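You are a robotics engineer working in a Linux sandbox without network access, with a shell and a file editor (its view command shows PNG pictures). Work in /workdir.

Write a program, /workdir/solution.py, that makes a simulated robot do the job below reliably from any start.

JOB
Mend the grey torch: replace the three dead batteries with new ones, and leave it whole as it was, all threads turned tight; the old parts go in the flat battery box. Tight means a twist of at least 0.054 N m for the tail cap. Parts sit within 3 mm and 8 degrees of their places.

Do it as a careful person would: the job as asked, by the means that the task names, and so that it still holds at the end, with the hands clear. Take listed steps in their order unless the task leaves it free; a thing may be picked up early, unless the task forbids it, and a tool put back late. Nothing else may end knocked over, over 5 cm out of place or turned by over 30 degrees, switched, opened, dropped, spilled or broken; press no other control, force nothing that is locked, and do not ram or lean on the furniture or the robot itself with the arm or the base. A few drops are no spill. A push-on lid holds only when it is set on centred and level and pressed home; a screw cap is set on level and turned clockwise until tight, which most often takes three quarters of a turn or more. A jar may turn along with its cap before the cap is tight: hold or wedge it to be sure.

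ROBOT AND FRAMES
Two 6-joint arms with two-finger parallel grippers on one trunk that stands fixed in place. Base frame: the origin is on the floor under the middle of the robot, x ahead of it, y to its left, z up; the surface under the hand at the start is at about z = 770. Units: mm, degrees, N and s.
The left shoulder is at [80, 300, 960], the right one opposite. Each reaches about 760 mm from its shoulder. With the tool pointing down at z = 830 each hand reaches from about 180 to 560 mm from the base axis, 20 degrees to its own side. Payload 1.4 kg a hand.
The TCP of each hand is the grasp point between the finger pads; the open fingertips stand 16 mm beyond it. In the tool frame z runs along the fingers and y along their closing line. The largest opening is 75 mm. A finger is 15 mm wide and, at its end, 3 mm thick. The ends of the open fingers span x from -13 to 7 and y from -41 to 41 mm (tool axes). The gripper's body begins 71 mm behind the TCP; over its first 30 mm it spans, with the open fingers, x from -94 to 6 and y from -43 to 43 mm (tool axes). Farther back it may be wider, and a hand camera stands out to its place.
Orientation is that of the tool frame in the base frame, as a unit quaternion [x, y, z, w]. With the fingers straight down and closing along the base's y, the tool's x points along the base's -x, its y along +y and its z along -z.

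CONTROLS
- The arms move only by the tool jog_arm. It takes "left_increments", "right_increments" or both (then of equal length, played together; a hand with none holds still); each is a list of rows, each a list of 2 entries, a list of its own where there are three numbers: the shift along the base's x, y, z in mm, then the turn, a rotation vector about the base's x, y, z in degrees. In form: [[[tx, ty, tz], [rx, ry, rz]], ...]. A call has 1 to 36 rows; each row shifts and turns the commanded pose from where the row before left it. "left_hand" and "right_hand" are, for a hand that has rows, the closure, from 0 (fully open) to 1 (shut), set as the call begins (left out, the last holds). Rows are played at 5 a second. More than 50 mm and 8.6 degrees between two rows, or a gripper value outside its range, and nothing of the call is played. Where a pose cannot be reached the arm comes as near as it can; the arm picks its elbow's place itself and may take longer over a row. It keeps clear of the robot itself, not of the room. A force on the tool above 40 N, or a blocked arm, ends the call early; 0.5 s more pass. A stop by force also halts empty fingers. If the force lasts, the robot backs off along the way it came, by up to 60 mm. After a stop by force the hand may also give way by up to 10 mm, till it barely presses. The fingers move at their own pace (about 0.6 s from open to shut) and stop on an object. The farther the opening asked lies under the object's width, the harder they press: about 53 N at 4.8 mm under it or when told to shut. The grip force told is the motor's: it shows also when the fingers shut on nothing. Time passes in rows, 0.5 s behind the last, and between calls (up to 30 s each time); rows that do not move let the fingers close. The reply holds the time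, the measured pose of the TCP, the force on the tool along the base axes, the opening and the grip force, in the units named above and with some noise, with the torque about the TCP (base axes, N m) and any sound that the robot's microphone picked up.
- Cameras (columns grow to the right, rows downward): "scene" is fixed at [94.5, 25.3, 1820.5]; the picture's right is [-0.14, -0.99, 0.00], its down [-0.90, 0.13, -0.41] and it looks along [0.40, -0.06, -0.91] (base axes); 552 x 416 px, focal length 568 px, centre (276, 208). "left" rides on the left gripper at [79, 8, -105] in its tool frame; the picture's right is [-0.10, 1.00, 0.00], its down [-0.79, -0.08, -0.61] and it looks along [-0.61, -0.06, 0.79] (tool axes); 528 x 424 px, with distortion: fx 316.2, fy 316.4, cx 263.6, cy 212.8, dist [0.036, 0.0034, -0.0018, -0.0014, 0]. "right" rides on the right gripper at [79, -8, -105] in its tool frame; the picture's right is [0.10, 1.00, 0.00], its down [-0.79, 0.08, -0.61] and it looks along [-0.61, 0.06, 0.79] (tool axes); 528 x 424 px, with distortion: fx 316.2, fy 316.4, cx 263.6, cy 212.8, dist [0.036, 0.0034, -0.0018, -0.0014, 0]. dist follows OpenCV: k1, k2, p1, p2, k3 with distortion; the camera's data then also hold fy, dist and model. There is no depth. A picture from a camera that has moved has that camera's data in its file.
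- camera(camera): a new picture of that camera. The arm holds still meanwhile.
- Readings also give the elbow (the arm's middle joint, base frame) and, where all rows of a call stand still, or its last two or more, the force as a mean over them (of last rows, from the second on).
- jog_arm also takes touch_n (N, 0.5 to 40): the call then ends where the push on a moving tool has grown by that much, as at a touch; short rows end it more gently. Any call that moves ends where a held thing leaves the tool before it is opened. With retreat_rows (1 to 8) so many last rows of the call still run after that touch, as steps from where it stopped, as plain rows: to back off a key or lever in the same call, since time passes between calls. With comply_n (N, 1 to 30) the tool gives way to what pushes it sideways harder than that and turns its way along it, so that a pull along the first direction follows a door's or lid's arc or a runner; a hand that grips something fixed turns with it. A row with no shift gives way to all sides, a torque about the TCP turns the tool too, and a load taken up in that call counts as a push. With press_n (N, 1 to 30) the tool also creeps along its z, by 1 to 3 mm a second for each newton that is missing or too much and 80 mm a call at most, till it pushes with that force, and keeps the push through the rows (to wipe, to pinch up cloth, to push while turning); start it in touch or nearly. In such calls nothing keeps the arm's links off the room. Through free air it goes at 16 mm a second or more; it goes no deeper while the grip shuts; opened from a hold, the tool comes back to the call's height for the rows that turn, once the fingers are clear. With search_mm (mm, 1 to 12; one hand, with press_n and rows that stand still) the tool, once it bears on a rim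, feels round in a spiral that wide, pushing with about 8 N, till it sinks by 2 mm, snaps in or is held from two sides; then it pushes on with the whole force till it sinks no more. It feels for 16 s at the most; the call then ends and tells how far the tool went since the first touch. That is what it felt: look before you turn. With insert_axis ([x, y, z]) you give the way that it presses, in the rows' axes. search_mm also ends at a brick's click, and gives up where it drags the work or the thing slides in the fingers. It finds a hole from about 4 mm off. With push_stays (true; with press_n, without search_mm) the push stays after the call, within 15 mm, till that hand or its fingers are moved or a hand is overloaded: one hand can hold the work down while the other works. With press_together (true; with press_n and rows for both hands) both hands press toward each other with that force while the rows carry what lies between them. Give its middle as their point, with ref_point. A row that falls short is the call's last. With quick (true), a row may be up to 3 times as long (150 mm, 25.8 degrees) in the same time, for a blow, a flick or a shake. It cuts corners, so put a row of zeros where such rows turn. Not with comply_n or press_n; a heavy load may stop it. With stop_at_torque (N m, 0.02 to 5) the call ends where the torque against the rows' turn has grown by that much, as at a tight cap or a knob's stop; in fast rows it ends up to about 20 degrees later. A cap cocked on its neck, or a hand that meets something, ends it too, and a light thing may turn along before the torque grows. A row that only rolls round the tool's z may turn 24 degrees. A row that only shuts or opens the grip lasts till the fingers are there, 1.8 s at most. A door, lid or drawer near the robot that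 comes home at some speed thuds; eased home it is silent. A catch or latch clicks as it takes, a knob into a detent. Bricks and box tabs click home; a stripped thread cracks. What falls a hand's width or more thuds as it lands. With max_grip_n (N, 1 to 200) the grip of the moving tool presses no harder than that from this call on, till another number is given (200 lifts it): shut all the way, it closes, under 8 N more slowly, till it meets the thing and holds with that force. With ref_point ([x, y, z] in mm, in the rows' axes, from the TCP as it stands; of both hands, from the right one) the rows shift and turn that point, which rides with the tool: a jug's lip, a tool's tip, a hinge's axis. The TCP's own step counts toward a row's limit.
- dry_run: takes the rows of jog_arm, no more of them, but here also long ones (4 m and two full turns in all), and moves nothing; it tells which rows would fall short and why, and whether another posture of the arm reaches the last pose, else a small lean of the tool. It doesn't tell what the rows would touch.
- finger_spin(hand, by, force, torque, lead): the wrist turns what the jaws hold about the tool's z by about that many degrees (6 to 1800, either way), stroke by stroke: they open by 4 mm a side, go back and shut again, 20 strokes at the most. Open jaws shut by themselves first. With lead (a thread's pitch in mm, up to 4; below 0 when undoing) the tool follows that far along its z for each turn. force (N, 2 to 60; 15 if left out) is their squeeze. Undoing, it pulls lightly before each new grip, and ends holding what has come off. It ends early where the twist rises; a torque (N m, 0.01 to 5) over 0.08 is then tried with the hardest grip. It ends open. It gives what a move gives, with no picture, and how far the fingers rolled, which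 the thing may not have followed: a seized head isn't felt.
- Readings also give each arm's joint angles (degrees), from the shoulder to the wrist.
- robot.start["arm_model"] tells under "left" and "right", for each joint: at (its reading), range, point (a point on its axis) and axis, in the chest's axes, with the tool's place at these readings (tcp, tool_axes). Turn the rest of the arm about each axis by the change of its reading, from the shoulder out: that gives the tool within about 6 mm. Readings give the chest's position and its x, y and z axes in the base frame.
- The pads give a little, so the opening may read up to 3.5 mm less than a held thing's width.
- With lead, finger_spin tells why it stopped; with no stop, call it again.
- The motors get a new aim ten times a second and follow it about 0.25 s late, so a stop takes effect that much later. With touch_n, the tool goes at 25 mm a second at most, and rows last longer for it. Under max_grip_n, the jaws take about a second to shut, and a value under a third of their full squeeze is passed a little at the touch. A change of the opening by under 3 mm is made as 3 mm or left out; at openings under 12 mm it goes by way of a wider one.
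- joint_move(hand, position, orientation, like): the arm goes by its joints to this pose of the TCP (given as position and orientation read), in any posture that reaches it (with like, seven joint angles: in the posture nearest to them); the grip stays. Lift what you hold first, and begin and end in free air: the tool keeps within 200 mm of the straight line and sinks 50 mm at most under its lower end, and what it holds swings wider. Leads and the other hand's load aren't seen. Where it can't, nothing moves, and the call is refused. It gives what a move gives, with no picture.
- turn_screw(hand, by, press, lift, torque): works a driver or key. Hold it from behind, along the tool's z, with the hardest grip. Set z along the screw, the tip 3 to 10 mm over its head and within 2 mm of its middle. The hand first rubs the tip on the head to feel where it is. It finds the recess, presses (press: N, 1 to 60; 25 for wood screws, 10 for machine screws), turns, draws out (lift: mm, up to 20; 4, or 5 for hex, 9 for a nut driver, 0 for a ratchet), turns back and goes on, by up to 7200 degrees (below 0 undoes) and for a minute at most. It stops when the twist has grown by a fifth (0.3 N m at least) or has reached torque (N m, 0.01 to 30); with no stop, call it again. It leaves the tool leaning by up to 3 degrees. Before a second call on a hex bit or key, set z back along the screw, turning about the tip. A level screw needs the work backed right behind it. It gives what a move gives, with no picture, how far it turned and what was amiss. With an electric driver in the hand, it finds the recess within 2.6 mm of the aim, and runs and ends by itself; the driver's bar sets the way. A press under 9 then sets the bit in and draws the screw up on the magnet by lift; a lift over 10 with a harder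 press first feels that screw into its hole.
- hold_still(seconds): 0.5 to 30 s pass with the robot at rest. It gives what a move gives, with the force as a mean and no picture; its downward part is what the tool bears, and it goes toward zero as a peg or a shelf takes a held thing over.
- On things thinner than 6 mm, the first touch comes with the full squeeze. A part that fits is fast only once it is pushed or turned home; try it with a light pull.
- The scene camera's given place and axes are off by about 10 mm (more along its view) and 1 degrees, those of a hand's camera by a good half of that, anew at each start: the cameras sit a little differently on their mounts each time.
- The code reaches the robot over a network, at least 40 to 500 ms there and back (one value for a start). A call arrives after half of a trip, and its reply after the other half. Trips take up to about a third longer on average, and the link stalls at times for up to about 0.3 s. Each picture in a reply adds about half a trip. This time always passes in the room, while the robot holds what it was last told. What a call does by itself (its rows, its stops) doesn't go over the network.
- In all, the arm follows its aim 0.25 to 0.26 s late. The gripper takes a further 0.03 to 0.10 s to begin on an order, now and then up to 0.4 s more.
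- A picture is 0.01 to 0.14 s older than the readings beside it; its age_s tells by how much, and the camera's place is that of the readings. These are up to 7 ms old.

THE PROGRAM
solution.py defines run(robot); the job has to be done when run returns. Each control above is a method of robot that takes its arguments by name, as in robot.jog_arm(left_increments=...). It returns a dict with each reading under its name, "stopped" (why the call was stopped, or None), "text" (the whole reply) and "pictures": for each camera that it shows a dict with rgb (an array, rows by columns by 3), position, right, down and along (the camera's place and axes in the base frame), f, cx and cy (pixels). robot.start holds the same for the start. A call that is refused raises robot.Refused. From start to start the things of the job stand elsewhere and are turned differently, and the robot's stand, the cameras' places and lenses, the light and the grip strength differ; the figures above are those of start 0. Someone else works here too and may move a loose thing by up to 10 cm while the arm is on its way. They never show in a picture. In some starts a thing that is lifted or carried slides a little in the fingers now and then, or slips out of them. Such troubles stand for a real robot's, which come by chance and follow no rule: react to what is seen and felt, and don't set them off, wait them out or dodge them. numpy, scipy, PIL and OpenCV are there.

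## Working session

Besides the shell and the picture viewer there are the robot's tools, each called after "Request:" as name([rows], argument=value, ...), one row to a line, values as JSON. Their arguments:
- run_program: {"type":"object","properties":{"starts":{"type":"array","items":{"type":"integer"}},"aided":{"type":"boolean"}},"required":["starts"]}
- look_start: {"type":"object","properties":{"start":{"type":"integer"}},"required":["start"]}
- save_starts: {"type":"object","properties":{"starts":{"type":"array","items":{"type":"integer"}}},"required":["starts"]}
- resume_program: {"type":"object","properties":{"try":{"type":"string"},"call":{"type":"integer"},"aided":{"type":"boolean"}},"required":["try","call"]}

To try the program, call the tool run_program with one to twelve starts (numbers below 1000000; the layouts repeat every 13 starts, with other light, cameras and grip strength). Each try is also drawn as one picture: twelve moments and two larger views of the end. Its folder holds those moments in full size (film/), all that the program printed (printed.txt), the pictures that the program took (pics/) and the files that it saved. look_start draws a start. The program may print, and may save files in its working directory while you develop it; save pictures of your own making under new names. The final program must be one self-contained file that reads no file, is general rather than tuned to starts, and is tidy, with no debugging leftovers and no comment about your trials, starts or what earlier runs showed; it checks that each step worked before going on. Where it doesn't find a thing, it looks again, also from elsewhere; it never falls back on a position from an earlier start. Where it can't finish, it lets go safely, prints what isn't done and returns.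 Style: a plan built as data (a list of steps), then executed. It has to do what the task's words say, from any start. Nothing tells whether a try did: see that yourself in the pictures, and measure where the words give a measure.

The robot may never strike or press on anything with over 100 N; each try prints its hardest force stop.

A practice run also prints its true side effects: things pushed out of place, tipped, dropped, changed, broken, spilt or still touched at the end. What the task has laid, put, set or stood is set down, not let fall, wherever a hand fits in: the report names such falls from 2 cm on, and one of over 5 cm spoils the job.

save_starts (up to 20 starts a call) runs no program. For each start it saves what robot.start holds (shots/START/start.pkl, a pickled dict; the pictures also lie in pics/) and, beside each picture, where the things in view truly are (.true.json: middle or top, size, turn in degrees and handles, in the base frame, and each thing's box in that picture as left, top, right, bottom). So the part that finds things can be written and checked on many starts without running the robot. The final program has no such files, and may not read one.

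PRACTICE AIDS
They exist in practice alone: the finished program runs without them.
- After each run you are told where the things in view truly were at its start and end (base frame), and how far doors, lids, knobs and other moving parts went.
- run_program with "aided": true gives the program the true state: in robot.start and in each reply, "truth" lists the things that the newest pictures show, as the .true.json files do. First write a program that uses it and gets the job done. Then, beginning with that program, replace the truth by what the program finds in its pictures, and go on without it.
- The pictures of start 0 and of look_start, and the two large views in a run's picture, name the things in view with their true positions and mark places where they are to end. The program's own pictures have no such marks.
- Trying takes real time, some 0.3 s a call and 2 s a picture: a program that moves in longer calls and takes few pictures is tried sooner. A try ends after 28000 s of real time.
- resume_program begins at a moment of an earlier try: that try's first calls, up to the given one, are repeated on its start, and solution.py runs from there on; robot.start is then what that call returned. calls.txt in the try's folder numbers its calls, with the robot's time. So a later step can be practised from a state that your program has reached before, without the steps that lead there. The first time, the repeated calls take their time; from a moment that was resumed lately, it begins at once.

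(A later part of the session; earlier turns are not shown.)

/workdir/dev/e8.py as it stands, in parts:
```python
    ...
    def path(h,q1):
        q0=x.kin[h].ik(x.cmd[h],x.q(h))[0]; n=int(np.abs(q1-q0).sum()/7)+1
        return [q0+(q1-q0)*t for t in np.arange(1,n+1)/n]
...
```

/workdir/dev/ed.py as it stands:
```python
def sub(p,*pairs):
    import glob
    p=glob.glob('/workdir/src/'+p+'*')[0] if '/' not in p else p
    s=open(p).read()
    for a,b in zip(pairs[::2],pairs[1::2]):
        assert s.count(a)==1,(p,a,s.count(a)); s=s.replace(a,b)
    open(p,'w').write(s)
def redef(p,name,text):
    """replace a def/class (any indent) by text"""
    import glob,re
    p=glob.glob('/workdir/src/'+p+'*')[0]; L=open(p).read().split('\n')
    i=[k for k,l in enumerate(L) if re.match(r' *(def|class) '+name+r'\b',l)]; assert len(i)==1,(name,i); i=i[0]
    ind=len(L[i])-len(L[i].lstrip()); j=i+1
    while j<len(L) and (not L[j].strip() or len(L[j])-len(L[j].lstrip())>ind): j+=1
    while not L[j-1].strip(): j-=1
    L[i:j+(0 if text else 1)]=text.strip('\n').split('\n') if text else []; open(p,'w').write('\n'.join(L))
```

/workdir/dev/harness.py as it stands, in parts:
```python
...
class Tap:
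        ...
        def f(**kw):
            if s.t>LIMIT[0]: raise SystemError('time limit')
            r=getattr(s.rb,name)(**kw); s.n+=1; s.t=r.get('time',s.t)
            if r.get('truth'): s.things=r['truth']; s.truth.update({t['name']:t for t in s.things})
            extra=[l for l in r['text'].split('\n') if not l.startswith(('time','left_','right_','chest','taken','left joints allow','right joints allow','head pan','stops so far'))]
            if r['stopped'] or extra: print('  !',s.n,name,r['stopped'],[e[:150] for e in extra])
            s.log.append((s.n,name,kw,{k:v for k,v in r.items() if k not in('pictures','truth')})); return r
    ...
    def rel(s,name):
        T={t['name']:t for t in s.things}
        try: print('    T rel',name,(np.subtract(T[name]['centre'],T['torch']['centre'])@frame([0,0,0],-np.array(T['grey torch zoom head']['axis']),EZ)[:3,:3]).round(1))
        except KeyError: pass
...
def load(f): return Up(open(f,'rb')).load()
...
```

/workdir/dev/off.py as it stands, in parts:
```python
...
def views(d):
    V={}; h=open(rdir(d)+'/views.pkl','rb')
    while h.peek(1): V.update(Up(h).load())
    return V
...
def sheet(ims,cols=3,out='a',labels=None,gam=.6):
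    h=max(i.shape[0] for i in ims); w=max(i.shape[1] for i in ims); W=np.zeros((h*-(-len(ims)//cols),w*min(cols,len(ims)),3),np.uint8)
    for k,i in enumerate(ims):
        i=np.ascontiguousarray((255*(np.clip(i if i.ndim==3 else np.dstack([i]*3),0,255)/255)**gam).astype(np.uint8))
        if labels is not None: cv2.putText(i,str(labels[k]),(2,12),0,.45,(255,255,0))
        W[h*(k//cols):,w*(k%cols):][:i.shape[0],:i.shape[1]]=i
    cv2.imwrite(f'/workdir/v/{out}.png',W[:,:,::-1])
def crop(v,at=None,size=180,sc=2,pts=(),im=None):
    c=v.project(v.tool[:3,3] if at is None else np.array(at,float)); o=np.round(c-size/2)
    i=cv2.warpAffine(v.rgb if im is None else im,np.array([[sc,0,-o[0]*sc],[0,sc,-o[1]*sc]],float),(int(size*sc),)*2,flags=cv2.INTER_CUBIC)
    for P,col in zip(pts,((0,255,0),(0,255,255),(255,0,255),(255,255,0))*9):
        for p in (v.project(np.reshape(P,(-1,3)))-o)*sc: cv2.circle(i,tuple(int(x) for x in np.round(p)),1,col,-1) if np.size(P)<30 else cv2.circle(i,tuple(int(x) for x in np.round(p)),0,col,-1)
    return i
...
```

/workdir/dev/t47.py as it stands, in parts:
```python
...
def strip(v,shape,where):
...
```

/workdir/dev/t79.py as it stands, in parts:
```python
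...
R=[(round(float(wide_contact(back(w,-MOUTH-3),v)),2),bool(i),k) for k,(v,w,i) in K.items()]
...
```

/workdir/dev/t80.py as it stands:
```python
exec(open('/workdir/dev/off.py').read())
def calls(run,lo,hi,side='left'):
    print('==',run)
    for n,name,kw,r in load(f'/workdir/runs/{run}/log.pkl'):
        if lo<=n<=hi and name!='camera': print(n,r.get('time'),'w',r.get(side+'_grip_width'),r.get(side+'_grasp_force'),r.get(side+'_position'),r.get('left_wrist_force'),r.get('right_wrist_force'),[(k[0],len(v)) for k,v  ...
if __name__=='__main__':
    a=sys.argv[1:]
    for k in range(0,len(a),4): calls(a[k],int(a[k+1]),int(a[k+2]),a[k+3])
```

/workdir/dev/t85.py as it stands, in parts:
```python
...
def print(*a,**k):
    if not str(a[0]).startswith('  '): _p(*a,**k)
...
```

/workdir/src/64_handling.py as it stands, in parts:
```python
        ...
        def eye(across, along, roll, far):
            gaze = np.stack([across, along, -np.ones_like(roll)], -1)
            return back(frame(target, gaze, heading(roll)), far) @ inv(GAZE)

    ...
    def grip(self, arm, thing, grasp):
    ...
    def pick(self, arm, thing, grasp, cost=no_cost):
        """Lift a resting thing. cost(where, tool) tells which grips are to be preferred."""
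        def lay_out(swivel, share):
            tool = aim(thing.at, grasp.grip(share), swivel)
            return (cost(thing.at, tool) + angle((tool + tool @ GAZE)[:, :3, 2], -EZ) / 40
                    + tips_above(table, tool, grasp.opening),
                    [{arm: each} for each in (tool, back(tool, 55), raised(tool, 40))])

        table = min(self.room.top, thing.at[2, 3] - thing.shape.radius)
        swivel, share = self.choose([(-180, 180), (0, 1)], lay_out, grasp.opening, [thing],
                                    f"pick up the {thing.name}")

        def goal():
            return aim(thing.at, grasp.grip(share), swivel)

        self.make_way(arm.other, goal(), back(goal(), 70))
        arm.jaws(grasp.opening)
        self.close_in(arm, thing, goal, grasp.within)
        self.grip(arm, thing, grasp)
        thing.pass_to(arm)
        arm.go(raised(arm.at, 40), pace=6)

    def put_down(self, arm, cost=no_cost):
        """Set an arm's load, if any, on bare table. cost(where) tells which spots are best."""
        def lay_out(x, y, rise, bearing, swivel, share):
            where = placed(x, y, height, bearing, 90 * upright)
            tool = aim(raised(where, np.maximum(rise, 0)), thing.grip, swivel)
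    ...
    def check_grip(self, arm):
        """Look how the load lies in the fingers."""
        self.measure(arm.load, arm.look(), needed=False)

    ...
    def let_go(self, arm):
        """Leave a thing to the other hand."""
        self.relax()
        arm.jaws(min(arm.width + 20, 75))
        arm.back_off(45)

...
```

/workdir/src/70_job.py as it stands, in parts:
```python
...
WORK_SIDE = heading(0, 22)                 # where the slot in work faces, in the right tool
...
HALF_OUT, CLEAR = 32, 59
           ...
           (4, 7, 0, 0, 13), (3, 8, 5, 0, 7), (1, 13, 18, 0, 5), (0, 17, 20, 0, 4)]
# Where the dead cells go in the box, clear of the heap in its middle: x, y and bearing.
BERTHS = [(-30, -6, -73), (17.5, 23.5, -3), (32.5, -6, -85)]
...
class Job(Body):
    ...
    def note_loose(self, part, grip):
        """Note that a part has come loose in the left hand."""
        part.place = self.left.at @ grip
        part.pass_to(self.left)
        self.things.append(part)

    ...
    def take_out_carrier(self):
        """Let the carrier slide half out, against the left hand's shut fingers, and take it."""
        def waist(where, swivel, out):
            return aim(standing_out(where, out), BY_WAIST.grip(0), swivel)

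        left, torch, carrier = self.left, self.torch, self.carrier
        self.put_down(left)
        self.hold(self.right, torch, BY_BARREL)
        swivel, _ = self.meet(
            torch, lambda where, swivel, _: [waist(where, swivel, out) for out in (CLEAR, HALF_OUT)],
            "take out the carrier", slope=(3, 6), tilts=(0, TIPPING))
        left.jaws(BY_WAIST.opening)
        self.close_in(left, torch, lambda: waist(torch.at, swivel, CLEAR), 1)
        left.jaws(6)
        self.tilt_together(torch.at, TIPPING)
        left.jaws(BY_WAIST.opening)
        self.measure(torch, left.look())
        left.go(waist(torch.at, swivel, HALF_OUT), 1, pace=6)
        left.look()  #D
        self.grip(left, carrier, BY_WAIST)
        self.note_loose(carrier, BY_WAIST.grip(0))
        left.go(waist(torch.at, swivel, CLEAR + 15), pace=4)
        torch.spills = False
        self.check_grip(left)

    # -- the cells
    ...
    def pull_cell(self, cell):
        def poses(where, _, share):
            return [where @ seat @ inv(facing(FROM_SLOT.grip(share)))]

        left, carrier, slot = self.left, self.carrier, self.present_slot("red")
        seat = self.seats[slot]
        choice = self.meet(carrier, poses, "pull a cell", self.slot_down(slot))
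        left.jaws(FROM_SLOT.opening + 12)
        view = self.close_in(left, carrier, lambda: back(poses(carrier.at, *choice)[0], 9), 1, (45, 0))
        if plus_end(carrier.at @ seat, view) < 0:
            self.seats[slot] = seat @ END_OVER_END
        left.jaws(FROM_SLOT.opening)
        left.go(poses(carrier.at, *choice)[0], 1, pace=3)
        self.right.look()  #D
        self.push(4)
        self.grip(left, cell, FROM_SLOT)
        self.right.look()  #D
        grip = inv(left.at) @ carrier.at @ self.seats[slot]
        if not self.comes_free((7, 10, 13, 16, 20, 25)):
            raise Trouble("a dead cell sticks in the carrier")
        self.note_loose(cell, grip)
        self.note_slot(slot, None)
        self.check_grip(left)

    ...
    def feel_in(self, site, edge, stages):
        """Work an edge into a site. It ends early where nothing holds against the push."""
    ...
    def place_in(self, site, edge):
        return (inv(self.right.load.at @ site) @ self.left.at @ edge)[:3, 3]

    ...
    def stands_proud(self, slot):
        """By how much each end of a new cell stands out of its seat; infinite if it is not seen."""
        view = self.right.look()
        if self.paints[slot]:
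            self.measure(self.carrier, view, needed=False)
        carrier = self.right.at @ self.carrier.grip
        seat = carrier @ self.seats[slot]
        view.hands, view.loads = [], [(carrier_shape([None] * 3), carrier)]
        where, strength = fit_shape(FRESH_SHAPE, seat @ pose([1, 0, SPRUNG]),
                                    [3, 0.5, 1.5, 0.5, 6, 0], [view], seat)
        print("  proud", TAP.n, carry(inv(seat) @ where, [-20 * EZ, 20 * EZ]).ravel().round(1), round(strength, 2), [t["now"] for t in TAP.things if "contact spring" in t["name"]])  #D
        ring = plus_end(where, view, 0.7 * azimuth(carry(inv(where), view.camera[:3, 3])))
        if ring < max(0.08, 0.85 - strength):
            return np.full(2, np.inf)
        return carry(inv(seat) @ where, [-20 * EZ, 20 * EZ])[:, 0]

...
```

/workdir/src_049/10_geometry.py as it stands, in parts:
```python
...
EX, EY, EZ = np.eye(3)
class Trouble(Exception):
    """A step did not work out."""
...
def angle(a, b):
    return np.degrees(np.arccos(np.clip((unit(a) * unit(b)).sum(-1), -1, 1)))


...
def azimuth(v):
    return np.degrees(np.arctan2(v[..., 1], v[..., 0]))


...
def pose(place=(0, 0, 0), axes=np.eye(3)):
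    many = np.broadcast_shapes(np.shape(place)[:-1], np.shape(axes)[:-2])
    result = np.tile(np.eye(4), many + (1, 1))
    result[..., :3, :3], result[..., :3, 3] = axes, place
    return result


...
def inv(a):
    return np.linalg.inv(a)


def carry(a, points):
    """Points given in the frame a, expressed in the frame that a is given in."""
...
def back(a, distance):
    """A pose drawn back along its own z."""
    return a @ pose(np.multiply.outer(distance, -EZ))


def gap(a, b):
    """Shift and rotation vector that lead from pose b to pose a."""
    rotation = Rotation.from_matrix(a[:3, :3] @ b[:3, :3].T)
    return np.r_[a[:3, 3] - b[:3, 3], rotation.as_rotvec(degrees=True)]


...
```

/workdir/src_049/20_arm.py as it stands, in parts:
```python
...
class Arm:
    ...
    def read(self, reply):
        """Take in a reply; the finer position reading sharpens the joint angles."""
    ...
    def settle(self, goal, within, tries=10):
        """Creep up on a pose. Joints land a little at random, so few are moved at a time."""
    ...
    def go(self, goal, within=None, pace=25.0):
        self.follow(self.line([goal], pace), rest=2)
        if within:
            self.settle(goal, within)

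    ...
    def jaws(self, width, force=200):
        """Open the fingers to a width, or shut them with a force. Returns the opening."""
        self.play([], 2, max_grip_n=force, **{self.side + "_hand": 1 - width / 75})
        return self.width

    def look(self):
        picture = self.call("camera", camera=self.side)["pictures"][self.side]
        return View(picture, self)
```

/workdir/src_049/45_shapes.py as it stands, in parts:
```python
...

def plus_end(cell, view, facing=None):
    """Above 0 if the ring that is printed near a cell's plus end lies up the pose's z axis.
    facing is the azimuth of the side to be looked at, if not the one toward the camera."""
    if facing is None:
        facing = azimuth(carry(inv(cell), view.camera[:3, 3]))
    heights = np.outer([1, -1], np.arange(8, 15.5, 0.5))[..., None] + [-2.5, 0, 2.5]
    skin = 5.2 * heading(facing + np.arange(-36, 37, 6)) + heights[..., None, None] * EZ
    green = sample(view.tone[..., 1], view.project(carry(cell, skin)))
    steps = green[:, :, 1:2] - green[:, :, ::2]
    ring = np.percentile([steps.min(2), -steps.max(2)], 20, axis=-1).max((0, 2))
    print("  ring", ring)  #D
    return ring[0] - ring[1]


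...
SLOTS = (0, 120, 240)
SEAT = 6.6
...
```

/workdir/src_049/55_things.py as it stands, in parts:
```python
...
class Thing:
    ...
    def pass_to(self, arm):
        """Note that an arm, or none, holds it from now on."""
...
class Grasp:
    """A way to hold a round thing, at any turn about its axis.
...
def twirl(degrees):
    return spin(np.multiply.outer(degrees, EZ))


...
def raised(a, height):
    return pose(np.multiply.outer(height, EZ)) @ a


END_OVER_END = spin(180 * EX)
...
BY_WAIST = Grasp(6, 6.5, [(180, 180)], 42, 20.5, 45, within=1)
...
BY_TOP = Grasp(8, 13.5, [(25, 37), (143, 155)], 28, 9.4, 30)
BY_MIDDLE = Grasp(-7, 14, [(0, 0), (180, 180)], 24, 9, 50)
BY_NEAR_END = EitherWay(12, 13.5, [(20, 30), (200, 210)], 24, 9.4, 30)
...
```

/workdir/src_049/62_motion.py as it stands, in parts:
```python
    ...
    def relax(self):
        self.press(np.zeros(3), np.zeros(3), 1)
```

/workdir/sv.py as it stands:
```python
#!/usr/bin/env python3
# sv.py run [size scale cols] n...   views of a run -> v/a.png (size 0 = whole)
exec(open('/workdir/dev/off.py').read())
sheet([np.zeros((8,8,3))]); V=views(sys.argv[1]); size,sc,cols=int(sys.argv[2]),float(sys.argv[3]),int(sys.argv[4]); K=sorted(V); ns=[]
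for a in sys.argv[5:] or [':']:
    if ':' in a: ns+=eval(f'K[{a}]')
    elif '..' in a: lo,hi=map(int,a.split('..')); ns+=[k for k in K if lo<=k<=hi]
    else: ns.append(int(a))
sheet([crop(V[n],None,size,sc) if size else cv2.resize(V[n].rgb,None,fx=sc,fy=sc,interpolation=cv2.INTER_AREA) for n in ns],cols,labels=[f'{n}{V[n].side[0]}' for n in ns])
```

```bash
cd /workdir; for d in runs/047_start* runs/049_start*; do echo -n "${d##*start}: "; grep -h "grip [0-9]* new cell\|grip [0-9]* dead cell\|^p.*left the tool" $d/log.txt | awk '/left the/{printf "SLIP "; next} {printf "%s%s ", substr($3,1,1), $5}'; echo; done; ./sv.py 049_start54 150 2 5 573 576 586 591 592 595
```

```text
39: d9.0 n9.4 n9.0 d9.4 n9.0 n9.0 d9.4 n9.0 n9.0 
40: d9.0 n9.2 n9.2 d9.0 n9.5 n9.0 d8.8 n9.4 n9.2 d9.4 
41: d9.0 n9.0 n9.0 d8.7 SLIP d9.0 n9.6 n9.0 d8.7 n9.6 n9.0 
42: d8.8 n9.2 n9.0 d8.8 n9.5 n9.2 d8.8 n9.0 n9.0 
43: d8.7 n9.3 n9.0 d9.0 n9.3 n9.3 d9.0 n9.0 n9.0 d9.3 d9.3 d9.3 
44: d8.8 SLIP d9.2 n9.2 n8.8 d9.2 n8.8 n9.2 d9.2 n9.2 n9.2 
45: d9.1 n9.1 n9.1 d8.7 n9.1 n9.1 d8.7 n9.5 n9.1 d9.1 d9.1 d9.1 
46: d9.0 n9.2 n9.0 d8.8 n9.6 n9.0 d9.0 n9.4 n9.0 d9.0 d9.2 d9.2 
49: d9.0 n9.0 n9.0 d8.4 n9.0 n8.8 SLIP 
51: d9.0 n9.0 n9.0 d9.0 n9.3 n8.7 
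52: d9.1 n9.1 n9.0 d8.8 n9.1 n9.0 d9.0 n9.3 n9.0 d9.1 d9.3 d9.3 
53: SLIP d9.2 n9.2 n9.2 d8.8 SLIP d8.8 n9.2 n8.5 SLIP d8.8 n9.5 n9.2 d9.2 d9.2 d9.2 
54: d9.0 n9.6 n9.0 d8.7 SLIP d9.0 n9.3 n8.4 SLIP 
55: d9.0 n9.2 n8.8 d9.0 n9.6 n9.0 d8.8 n9.0 n9.0 d9.2 d9.2 d9.2 
57: SLIP 
60: d8.7 n9.3 n9.0 d8.4 SLIP d9.0 n9.3 n9.0 d9.0 n9.3 n9.0 
61: d9.0 n9.5 n9.0 d9.0 n9.5 n9.0 d9.0 n9.2 n9.0 d9.2 d9.2 d9.2 
62: d8.8 n8.8 n8.8 d8.8 n9.2 n9.2 d8.8 n9.2 n8.8 SLIP d9.2 d9.6 d9.2 d9.2 
63: d9.0 n9.3 n9.0 d9.0 n9.6 n9.0 d9.0 n9.6 n9.0 
64: d8.9 n9.1 n8.9 d8.4 SLIP d8.9 n9.3 n9.1 d8.6 SLIP d9.1 n9.1 n9.1 
```

View /workdir/v/a.png

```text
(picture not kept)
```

```bash
cd /workdir; cat > dev/t83.py <<'E'
exec(open('/workdir/dev/off.py').read())
import io,contextlib
for run in sorted(glob.glob('/workdir/runs/04[79]_start*')):
    L=open(run+'/log.txt').read().split('\n'); run=run.split('/')[-1]; V=views(run); out=run[-2:]+':'
    for i,l in enumerate(L):
        if 'choose pull a cell' in l and 'r carrier' in L[i+1]+L[i+2]:
            m=[x for x in L[i+1:i+3] if 'r carrier' in x][0]; n=int(m.split()[1])
            ring=[x for x in L[i:i+9] if 'ring' in x]
            v=[V[k] for k in V if abs(k-n)<.9 and V[k].side=='right']
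            if not v or not ring: continue
            v=v[0]; f=v.fits[0]; g=inv(v.tool)@f[1]
            seats=[twirl(s)@pose(SEAT*EX) for s in SLOTS]; s=min(seats,key=lambda s:angle((g@s)[:3,0],WORK_SIDE))
            cell=f[1]@s
            with contextlib.redirect_stdout(io.StringIO()):
                r=plus_end(cell,v,0.7*azimuth(carry(inv(cell),v.camera[:3,3])))
            a,b=map(float,ring[0].split('[')[1].strip(' ]').split())
            out+=f' | {n} L{a-b:+.2f} R{r:+.2f}'
    sys.__stdout__.write(out+'\n')
E
python3 dev/t83.py; python3 dev/t80.py 049_start53 238 246 left 049_start57 247 255 left
```

```text
39: | 284 L-0.73 R-0.40 | 483 L-0.77 R-0.94 | 725 L+0.90 R+0.44
40: | 285 L-0.38 R-0.71 | 462 L-0.71 R-0.70 | 659 L+0.67 R+0.30
41: | 278 L-0.86 R-0.54 | 463 L+0.45 R+0.80 | 492 L+0.91 R+1.03 | 675 L-0.73 R-1.01
42: | 287 L-0.53 R-0.97 | 470 L-0.93 R-0.55 | 499 L+0.98 R-0.64 | 680 L+0.33 R+0.53
43: | 322 L-0.79 R-0.92 | 522 L-0.67 R-0.75 | 722 L+0.93 R+0.94
44: | 308 L+0.73 R+0.87 | 336 L+0.72 R+0.94 | 514 L-0.58 R-0.49 | 705 L-0.73 R-0.86
45: | 275 L-0.72 R-0.99 | 454 L+0.66 R+0.65 | 638 L-0.95 R-0.72
46: | 320 L+0.78 R+1.00 | 504 L-0.86 R-0.95 | 690 L-0.89 R-0.58
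49: | 321 L+0.45 R+0.31 | 522 L-0.65 R-0.61
51: | 316 L-1.02 R-1.03 | 512 L+1.07 R+0.89
52: | 290 L-0.48 R-0.66 | 485 L+0.76 R+0.93 | 761 L-0.40 R-0.92 | 793 L+0.46 R-0.43
53: | 370 L-0.88 R-0.53 | 556 L-0.39 R-0.67 | 584 L+0.34 R-0.57 | 747 L+0.50 R+0.32
54: | 275 L+0.79 R+1.07 | 462 L-0.39 R-0.92 | 494 L-0.08 R-1.05
55: | 278 L+0.10 R+0.25 | 473 L-0.58 R-0.76 | 659 L-0.51 R-0.93
57:
60: | 274 L+0.43 R+0.66 | 463 L-0.85 R-0.95 | 495 L+0.06 R-0.91 | 677 L-0.41 R-0.93
61: | 279 L+0.45 R+0.68 | 469 L-0.48 R-1.04 | 659 L-0.31 R-1.07 | 693 L+0.37 R-0.75
62: | 285 L-0.80 R-0.32 | 472 L+0.81 R+0.51 | 664 L-0.76 R-0.95
63: | 284 L+0.87 R+1.18 | 467 L-0.28 R-0.61 | 732 L-0.90 R-1.09
64: | 304 L-0.89 R-0.50 | 497 L+0.97 R+1.03 | 527 L+1.03 R+0.91 | 743 L-0.50 R-1.10 | 775 L+0.43 R-1.09
== 049_start53
238 495.3 w 41.8 0.0 [387.9, 126.6, 973.4] [1.9, 0.8, -0.6] [0.3, -2.4, 1.5] [('l', 2)]  
239 496.5 w 41.8 0.0 [388.2, 127.1, 973.3] [0.4, 0.0, -0.5] [0.5, -0.3, 2.2] [('l', 2)]  
240 497.8 w 41.8 0.0 [387.2, 127.8, 971.6] [-1.2, -0.1, -1.8] [0.6, -0.2, 2.1] [('l', 2)]  
242 500.3 w 20.7 42.4 [387.6, 128.6, 971.3] [-0.9, -0.8, 0.6] [0.5, -1.0, 2.3] [('l', 2)] 45 
243 503.8 w 20.1 39.0 [406.8, 125.0, 971.5] [-12.2, -4.5, -1.0] [2.3, 0.9, 1.6] [('l', 13)]  
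245 510.3 w 0.0 10.4 [431.1, 139.2, 961.7] [-0.1, -0.8, -0.7] [0.3, -0.5, -1.1] [('r', 36)]  ['heard: thud']
246 511.3 w 0.0 9.9 [431.2, 139.4, 961.6] [0.5, 0.7, -0.3] [-0.2, 0.7, -0.1] []  
== 049_start57
247 435.9 w 41.5 0.1 [417.5, 95.3, 928.4] [6.3, 1.1, -1.1] [0.6, -0.3, 1.6] [('l', 8)]  
248 436.9 w 41.5 0.0 [419.5, 95.7, 930.1] [-1.6, -0.6, -1.8] [0.2, -0.7, 1.5] [('l', 2)]  
249 437.9 w 41.5 0.1 [420.6, 95.3, 930.5] [0.9, 0.3, 0.5] [1.0, -0.8, 1.4] [('l', 2)]  
251 439.2 w 19.8 50.1 [420.7, 95.4, 930.5] [1.5, 0.1, -0.4] [1.1, 0.9, 2.4] [('l', 2)] 45 
252 442.4 w 19.8 49.9 [440.7, 91.2, 930.1] [-12.8, -2.5, 0.5] [3.1, 0.8, 1.4] [('l', 13)]  
254 449.4 w 0.0 38.4 [465.9, 102.0, 925.0] [-0.6, -0.3, 0.4] [0.9, 0.4, 0.4] [('r', 36)]  ['heard: thud']
255 450.1 w 0.0 38.6 [465.9, 102.0, 925.0] [0.4, 0.1, 0.1] [0.1, -0.4, 0.0] []  
```

```bash
cd /workdir; cat > dev/t84.py <<'E'
exec(open('/workdir/dev/off.py').read())
from scipy.spatial.transform import Rotation as R
ims=[];LL=[]
for run in sorted(glob.glob('/workdir/runs/04[679]_start*')):
    L=open(run+'/log.txt').read().split('\n'); g=[l for l in L if l.startswith('  grip') and 'carrier' in l]
    if not g: continue
    n=int(g[0].split()[1]); log={k:r for k,name,kw,r in load(run+'/log.pkl')}
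    def P(r,s): return pose(r[s+'_position'],R.from_quat(r[s+'_orientation']).as_matrix())
    a,b=log[n],log[n+1]; rel=lambda r:inv(P(r,'right'))@P(r,'left')
    d=gap(inv(rel(a))@rel(b),np.eye(4)); d0=gap(inv(rel(log[n-1]))@rel(a),np.eye(4))
    sys.__stdout__.write(f"{run[-2:]} {n} w {a['left_grip_width']} {b['left_grip_width']} ongrip {d0.round(1)} pull {d.round(1)} F {(np.array(b['left_wrist_force'])@P(b,'left')[:3,:3]).round()}\n")
    if run[-2:] in('53','57','52','55'):
        V=views(run.split('/')[-1])
        for k in n-1,n+2: ims.append(crop(V[k],carry(V[k].tool,[15,0,8]),200,1.8)); LL.append(f'{run[-2:]} {k}')
sheet(ims,4,labels=LL)
E
python3 dev/t84.py
```

```text
Traceback (most recent call last):
  File "/workdir/dev/t84.py", line 10, in <module>
    d=gap(inv(rel(a))@rel(b),np.eye(4)); d0=gap(inv(rel(log[n-1]))@rel(a),np.eye(4))
                                                    ~~~^^^^^^^^^^
  File "/workdir/dev/t84.py", line 9, in <lambda>
    a,b=log[n],log[n+1]; rel=lambda r:inv(P(r,'right'))@P(r,'left')
                                          ~^^^^^^^^^^^
  File "/workdir/dev/t84.py", line 8, in P
    def P(r,s): return pose(r[s+'_position'],R.from_quat(r[s+'_orientation']).as_matrix())
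                            ~^^^^^^^^^^^^^^^
KeyError: 'right_position'
```

View /workdir/v/a.png

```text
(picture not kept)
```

```bash
cd /workdir; sed -i 's/rel(log\[n-1\])/rel(log[n-2])/' dev/t84.py; python3 dev/t84.py
```

```text
16 234 w 21.1 20.7 ongrip [-1.8  0.8 -0.1 -0.5 -0.3  0.2] pull [-41.4  -0.7  -0.4  -0.   -0.3   0.1] F [3. 0. 0.]
19 234 w 20.1 19.9 ongrip [ 0.2  0.7  0.1 -0.3 -0.  -0. ] pull [-38.6   3.5  -0.8  -0.6  -0.5  -0.7] F [6. 0. 1.]
22 247 w 21.4 21.4 ongrip [ 0.9  1.2  0.4  0.1  0.4 -0.2] pull [-42.1   2.1  -1.   -1.   -0.7  -0.4] F [6. 1. 1.]
24 244 w 21.5 21.4 ongrip [-0.1  0.5  0.8 -0.3 -0.1 -0.3] pull [-38.2  -6.4  -3.7  -0.2  -0.3   0.1] F [7. 0. 2.]
26 243 w 20.6 20.6 ongrip [ 1.1  0.2  0.2 -0.2  0.5  0.1] pull [-38.5  -0.6  -0.9   0.5  -0.5  -0.2] F [9. 1. 2.]
27 237 w 21.1 20.8 ongrip [ 0.6  1.4  1.2 -0.1 -0.1 -0.3] pull [-42.9   1.7   0.2  -0.1  -0.4   0.6] F [ 6.  2. -0.]
28 243 w 19.8 19.8 ongrip [ 0.5  1.   0.2 -0.5  0.2  0.1] pull [-8.4  0.7  1.  -1.3  7.   0.4] F [5. 4. 2.]
30 239 w 20.5 20.5 ongrip [-0.4 -0.2 -0.1  0.1 -0.   0.1] pull [-39.5   2.4  -0.1  -0.9  -0.4  -0.1] F [7. 2. 1.]
31 250 w 19.9 19.9 ongrip [ 0.4  0.1 -0.1 -0.  -0.1  0.6] pull [-38.5   4.6   0.4  -0.7  -0.6  -1.5] F [ 5. -0.  1.]
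34 238 w 21.2 21.2 ongrip [ 0.4 -0.3  0.3 -0.   0.1 -0.1] pull [-38.6   5.4   1.3  -0.4   0.   -0.6] F [ 6. -0.  0.]
38 258 w 21.9 21.9 ongrip [-0.1 -0.  -0.   0.  -0.1 -0.2] pull [-38.4   7.1   1.3  -0.4  -0.1  -0.5] F [ 5. -1.  0.]
39 241 w 21.4 21.4 ongrip [ 0.5  0.5 -0.1  0.1 -0.1  0. ] pull [-39.    2.9   3.9  -1.2   1.1   0.1] F [ 1. -3.  0.]
40 239 w 21.9 21.9 ongrip [ 1.7  0.7  0.7  0.2  0.4 -0.3] pull [-36.8   4.2   1.4  -0.4  -0.3  -0.5] F [ 5. -0. -0.]
41 233 w 20.5 20.5 ongrip [ 0.   0.3 -0.9 -0.3 -0.  -0.1] pull [-40.8  -1.5   2.    0.2   0.   -0.1] F [ 2.  3. -1.]
42 238 w 21.3 21.3 ongrip [ 0.  -0.1  0.4 -0.2 -0.2 -0. ] pull [-33.6  -5.1   3.8   0.4   1.9   0.5] F [3. 5. 1.]
43 246 w 21.7 21.7 ongrip [-0.3 -0.   0.5 -0.5  0.5  0.4] pull [-5.8  0.3 -0.4 -0.1  7.9  0.5] F [ 5.  6. -1.]
44 229 w 21.4 20.7 ongrip [-0.2 -0.1  0.3  0.1 -0.1  0.1] pull [-39.9  -1.6   4.1   0.4   0.6   0.2] F [3. 5. 3.]
45 233 w 21.3 21.3 ongrip [ 0.1  1.1  0.7 -0.  -0.3 -0.2] pull [-37.8   3.9   0.7  -0.3   0.   -0.6] F [6. 2. 1.]
46 240 w 22.0 22.0 ongrip [ 0.1  0.   0.2 -0.1  0.  -0.1] pull [-38.1   4.4   0.   -0.1  -0.1  -0.6] F [ 4. -1.  1.]
49 240 w 22.4 22.4 ongrip [-1.6 -0.2  0.9  0.3 -0.   0.6] pull [-36.9   4.3   0.5  -0.6   0.4  -0.6] F [ 7. -1.  1.]
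51 269 w 22.0 22.0 ongrip [-0.   0.6  0.2  0.   0.  -0.3] pull [-40.2   3.8   0.6  -0.2  -0.    0.1] F [ 6. -0.  1.]
52 238 w 19.7 19.7 ongrip [ 0.4 -0.4 -0.5  0.2  0.1 -0.1] pull [-39.6   0.3   4.2  -0.3   0.6   0.4] F [ 2. -6.  1.]
53 242 w 20.7 20.1 ongrip [ 0.1  1.6 -0.2 -0.1 -0.3 -0.4] pull [-4.4  4.3 -2.1  1.   1.9 -3.5] F [13. -1.  2.]
54 232 w 21.0 21.0 ongrip [ 0.7  1.2  0.1 -0.3  0.2 -0.3] pull [-4.6  4.2 -0.8  0.7  4.7 -4.1] F [10. -2.  2.]
55 234 w 22.2 22.2 ongrip [0.  0.4 0.  0.  0.1 0.1] pull [-39.5   2.6   0.2  -0.1  -0.1  -1.2] F [6. 0. 2.]
57 251 w 19.8 19.8 ongrip [ 0.1  0.6  0.  -0.  -0.  -0.2] pull [-4.7  4.9 -1.2  1.2  0.9 -3.1] F [13. -1.  1.]
60 233 w 21.2 21.2 ongrip [ 0.3  0.5  0.2  0.1 -0.1 -0.1] pull [-39.9   6.4   0.1  -0.6  -0.1  -0.3] F [ 5. -0.  1.]
61 237 w 20.2 19.9 ongrip [ 0.2  0.3  0.7  0.1  0.2 -0. ] pull [-39.5   2.1   0.5  -0.7   0.1  -0.5] F [5. 0. 1.]
62 241 w 21.6 21.6 ongrip [ 0.   0.3  0.1 -0.  -0.1 -0.1] pull [-40.    3.5   2.1  -0.   -0.1  -0.3] F [6. 1. 1.]
63 243 w 19.8 19.8 ongrip [0.1 0.8 0.9 0.1 0.2 0. ] pull [-37.2  -2.5  -3.3   1.   -0.3  -0.8] F [4. 0. 2.]
64 263 w 20.1 20.1 ongrip [ 1.   0.4  0.1 -0.2  0.2  0. ] pull [-36.4   6.6   4.7  -0.3   0.3  -0.9] F [ 6. -1. -1.]
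```

View /workdir/v/a.png

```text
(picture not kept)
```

```bash
cd /workdir; cat > /tmp/p.py <<'E'
import sys; sys.path.insert(0,'/workdir/dev')
from ed import *
sub('70','''        self.note_loose(carrier, BY_WAIST.grip(0))
        left.go(waist(torch.at, swivel, CLEAR + 15), pace=4)
        torch.spills = False
        self.check_grip(left)
''','''        self.draw_out(BY_WAIST.grip(0))
        self.note_loose(carrier, BY_WAIST.grip(0))
        torch.spills = False
        self.check_grip(left)

    def draw_out(self, grip):
        """Draw the carrier the rest of the way out of the torch, by feel where it binds."""
        left, torch = self.left, self.torch
        site = inv(torch.at) @ left.at @ grip
        for _ in range(4):
            left.go(back(torch.at @ site, HALF_OUT - CLEAR - 15) @ inv(grip), pace=4)
            print("  drawn", TAP.n, self.place_in(site, grip).round(1))  #D
            if self.place_in(site, grip)[2] > CLEAR - HALF_OUT:
                return
            self.relax()
            self.feel_in(site, grip, EASING_OUT)
        self.let_go(left)
        raise Trouble("the carrier binds in the torch")
''','''# Where the dead cells go''','''EASING_OUT = [(0, -pull, 0, 0, dip) for pull in (5, 7, 9) for dip in (0, 2, 0, -2)]
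# Where the dead cells go''',
'''        if plus_end(carrier.at @ seat, view) < 0:
            self.seats[slot] = seat @ END_OVER_END
''','''        side_view, own_seat = self.right.look(), self.right.at @ carrier.grip @ seat
        plus = plus_end(carrier.at @ seat, view) + plus_end(own_seat, side_view, in_slot=True)
        if abs(plus) < 0.2:
            raise Trouble("it cannot be seen which way round a dead cell lies")
        if plus < 0:
            self.seats[slot] = seat @ END_OVER_END
''','plus_end(where, view, 0.7 * azimuth(carry(inv(where), view.camera[:3, 3])))','plus_end(where, view, in_slot=True)')
sub('45','''def plus_end(cell, view, facing=None):''','''def plus_end(cell, view, in_slot=False):''',
'''    facing is the azimuth of the side to be looked at, if not the one toward the camera."""
    if facing is None:
        facing = azimuth(carry(inv(cell), view.camera[:3, 3]))
''','''    A cell in a slot is looked at more on its bare side, where the x axis points."""
    facing = azimuth(carry(inv(cell), view.camera[:3, 3])) * (0.7 if in_slot else 1)
''')
sub('64','''        self.grip(arm, thing, grasp)
        thing.pass_to(arm)
        arm.go(raised''','''        self.grip(arm, thing, grasp)
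        if grasp is BY_MIDDLE and arm.width < grasp.width - 0.25:   # only the very tips have it
            arm.jaws(grasp.width + 6)
            thing.place = raised(thing.place, -1.5)
            arm.settle(goal(), grasp.within)
            self.grip(arm, thing, grasp)
        thing.pass_to(arm)
        arm.go(raised''')
sub('55','BY_MIDDLE = Grasp(-7, 14,','BY_MIDDLE = Grasp(-7, 13.6,')
E
python3 /tmp/p.py; awk '/mark 873/,/FAILED/' runs/049_start60/log.txt | cut -c1-220 | grep -v "choose look\|choose make\|feel" | head -52
```

```text
== mark 873 t=1531 put the carrier back 08:46 276 MB
  choose pick up the tail cap [174.69   0.87] 0.59
  measure 876 l tail cap [-0.3  1.  -1.1  0.1  0.  -0. ] 0.6
  measure 879 l tail cap [ 0.5  0.8 -0.7  0.  -0.  -0. ] 0.5
  measure 881 l tail cap [ 0.3 -0.8  0.1 -0.  -0.  -0. ] 0.46
  grip 885 tail cap 28.1
  choose turn the cap [325.81 -67.62 852.28 108.05  59.43  12.1    7.26   0.85] 3.92
  measure 892 r torch [ 0.3  0.4  0.3  3.4  1.2 -0. ] 0.77
  measure 893 l tail cap [-0.3 -0.1 -0.4  0.4  2.   0. ] 0.51
  measure 895 l torch [ 0.6 -0.8  1.7 -0.8 -1.1  0.4] 0.51
  measure 897 l torch [-0.3 -0.1 -0.6 -0.2  0.6 -0.4] 0.52
  measure 899 l tail cap [-0.1 -0.1  0.2  0.  -1.1  0.4] 0.65
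  measure 899 l torch [-0.  -0.2 -0.  -0.3  0.2 -0.2] 0.5
  measure 899 r tail cap [-1.7  0.7  1.5  0.1  0.7 -0.2] 0.49
  measure 899 r torch [-1.   1.3 -0.5  2.2  1.  -0.1] 0.78
  both [ 1.2 -1.3 12.9] [ 0.9 -1.1 13.2] [ 1.2  0.  14.9] [ 1.1  0.1 14.5]
  down 906 [ 9.6 -2.3 -2.1]
  down 910 [ 9.7 -2.8 -1.9]
  down 912 [ 8.8 -2.6 -2.1]
  down 917 [ 7.7 -0.3 -1.6]
    T rel tail cap [-0.1  0.1 47.2]
  lip 942 [-1.6  2.1 -6.1]
  lip 943 [-1.6  2.5 -6.6]
  lip 944 [-0.9  2.4 -7.1]
  lip 945 [-0.5  2.7 -7.2]
    T rel tail cap [-0.8  0.1 46.1]
  pull 948 0 1.8 28.1
  pull 949 5 4.1 28.1
  pull 950 9 6.4 28.1
  choose turn the cap [305.04 -44.87 851.   137.65  57.86  -7.11 -41.9    0.02] 102.7
    cost [0.83] [305.  -44.9 851.  137.6  57.9  -7.1 -41.9   0. ]
      [('right', array([ 22.,  43., 100.,  59.,  39.,  57.]), np.float64(30.0)), ('left', array([ 63.,  10., 116.,  23., 101., -24.]), np.float64(59.0))] room [-7.6]
      [('right', array([ 22.,  43., 100.,  59.,  39.,  57.]), np.float64(30.0)), ('left', array([  67.,    5.,  129.,   16.,  103., -100.]), np.float64(16.0))] room [3.9]
      [('right', array([ 22.,  43., 100.,  59.,  39.,  57.]), np.float64(30.0)), ('left', array([ 67.,   9., 122.,  20., 103., -61.]), np.float64(54.0))] room [3.9]
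      [('right', array([ 22.,  43., 100.,  59.,  39.,  57.]), np.float64(30.0)), ('left', array([ 58.,  10., 115.,  24.,  98.,  11.]), np.float64(60.0))] room [-7.7]
      [('right', array([ 22.,  43., 100.,  59.,  39.,  57.]), np.float64(30.0)), ('left', array([ 53.,   7., 120.,  21.,  96.,  47.]), np.float64(55.0))] room [-4.1]
      [('right', array([ 22.,  43., 100.,  59.,  39.,  57.]), np.float64(30.0)), ('left', array([ 65.,   1., 115.,  34., 102., -23.]), np.float64(56.0))] room [3.9]
      [('right', array([ 22.,  43., 100.,  59.,  39.,  57.]), np.float64(30.0)), ('left', array([ 55.,  -2., 118.,  32.,  97.,  48.]), np.float64(57.0))] room [3.9]
      [('right', array([17., 44., 93., 72., 41., 50.]), np.float64(17.0))] room [-4.3]
screw the tail cap tight: there is no room or reach to turn the cap
  TROUBLE 954 ['carry_out', 'screw_cap', 'turn_tight', 'strokes', 'present_tail', 'meet', 'choose']
  choose turn the cap [327.19 -69.62 850.   112.81  48.46  12.07   6.85   0.86] 102.78
    cost [0.82] [327.2 -69.6 850.  112.8  48.5  12.1   6.9   0.9]
      [('right', array([19., 40., 99., 61., 48., 72.]), np.float64(28.0)), ('left', array([ 49.,  10., 121.,   9.,  78.,  -7.]), np.float64(55.0))] room [-7.7]
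      [('right', array([19., 40., 99., 61., 48., 72.]), np.float64(28.0)), ('left', array([ 56.,   6., 132.,   2.,  83., -82.]), np.float64(35.0))] room [5.1]
      [('right', array([19., 40., 99., 61., 48., 72.]), np.float64(28.0)), ('left', array([ 54.,   8., 125.,   7.,  81., -44.]), np.float64(51.0))] room [3.8]
      [('right', array([19., 40., 99., 61., 48., 72.]), np.float64(28.0)), ('left', array([ 44.,  11., 121.,   8.,  75.,  29.]), np.float64(54.0))] room [-7.6]
      [('right', array([19., 40., 99., 61., 48., 72.]), np.float64(28.0)), ('left', array([ 41.,  11., 127.,   4.,  73.,  66.]), np.float64(49.0))] room [5.1]
      [('right', array([19., 40., 99., 61., 48., 72.]), np.float64(28.0)), ('left', array([ 47.,  -0., 122.,  18.,  77.,  -9.]), np.float64(53.0))] room [5.1]
      [('right', array([19., 40., 99., 61., 48., 72.]), np.float64(28.0)), ('left', array([ 38.,  -0., 128.,  14.,  71.,  64.]), np.float64(47.0))] room [5.1]
      [('right', array([14., 40., 92., 73., 50., 66.]), np.float64(17.0))] room [10.2]
screw the tail cap tight: there is no room or reach to turn the cap
```

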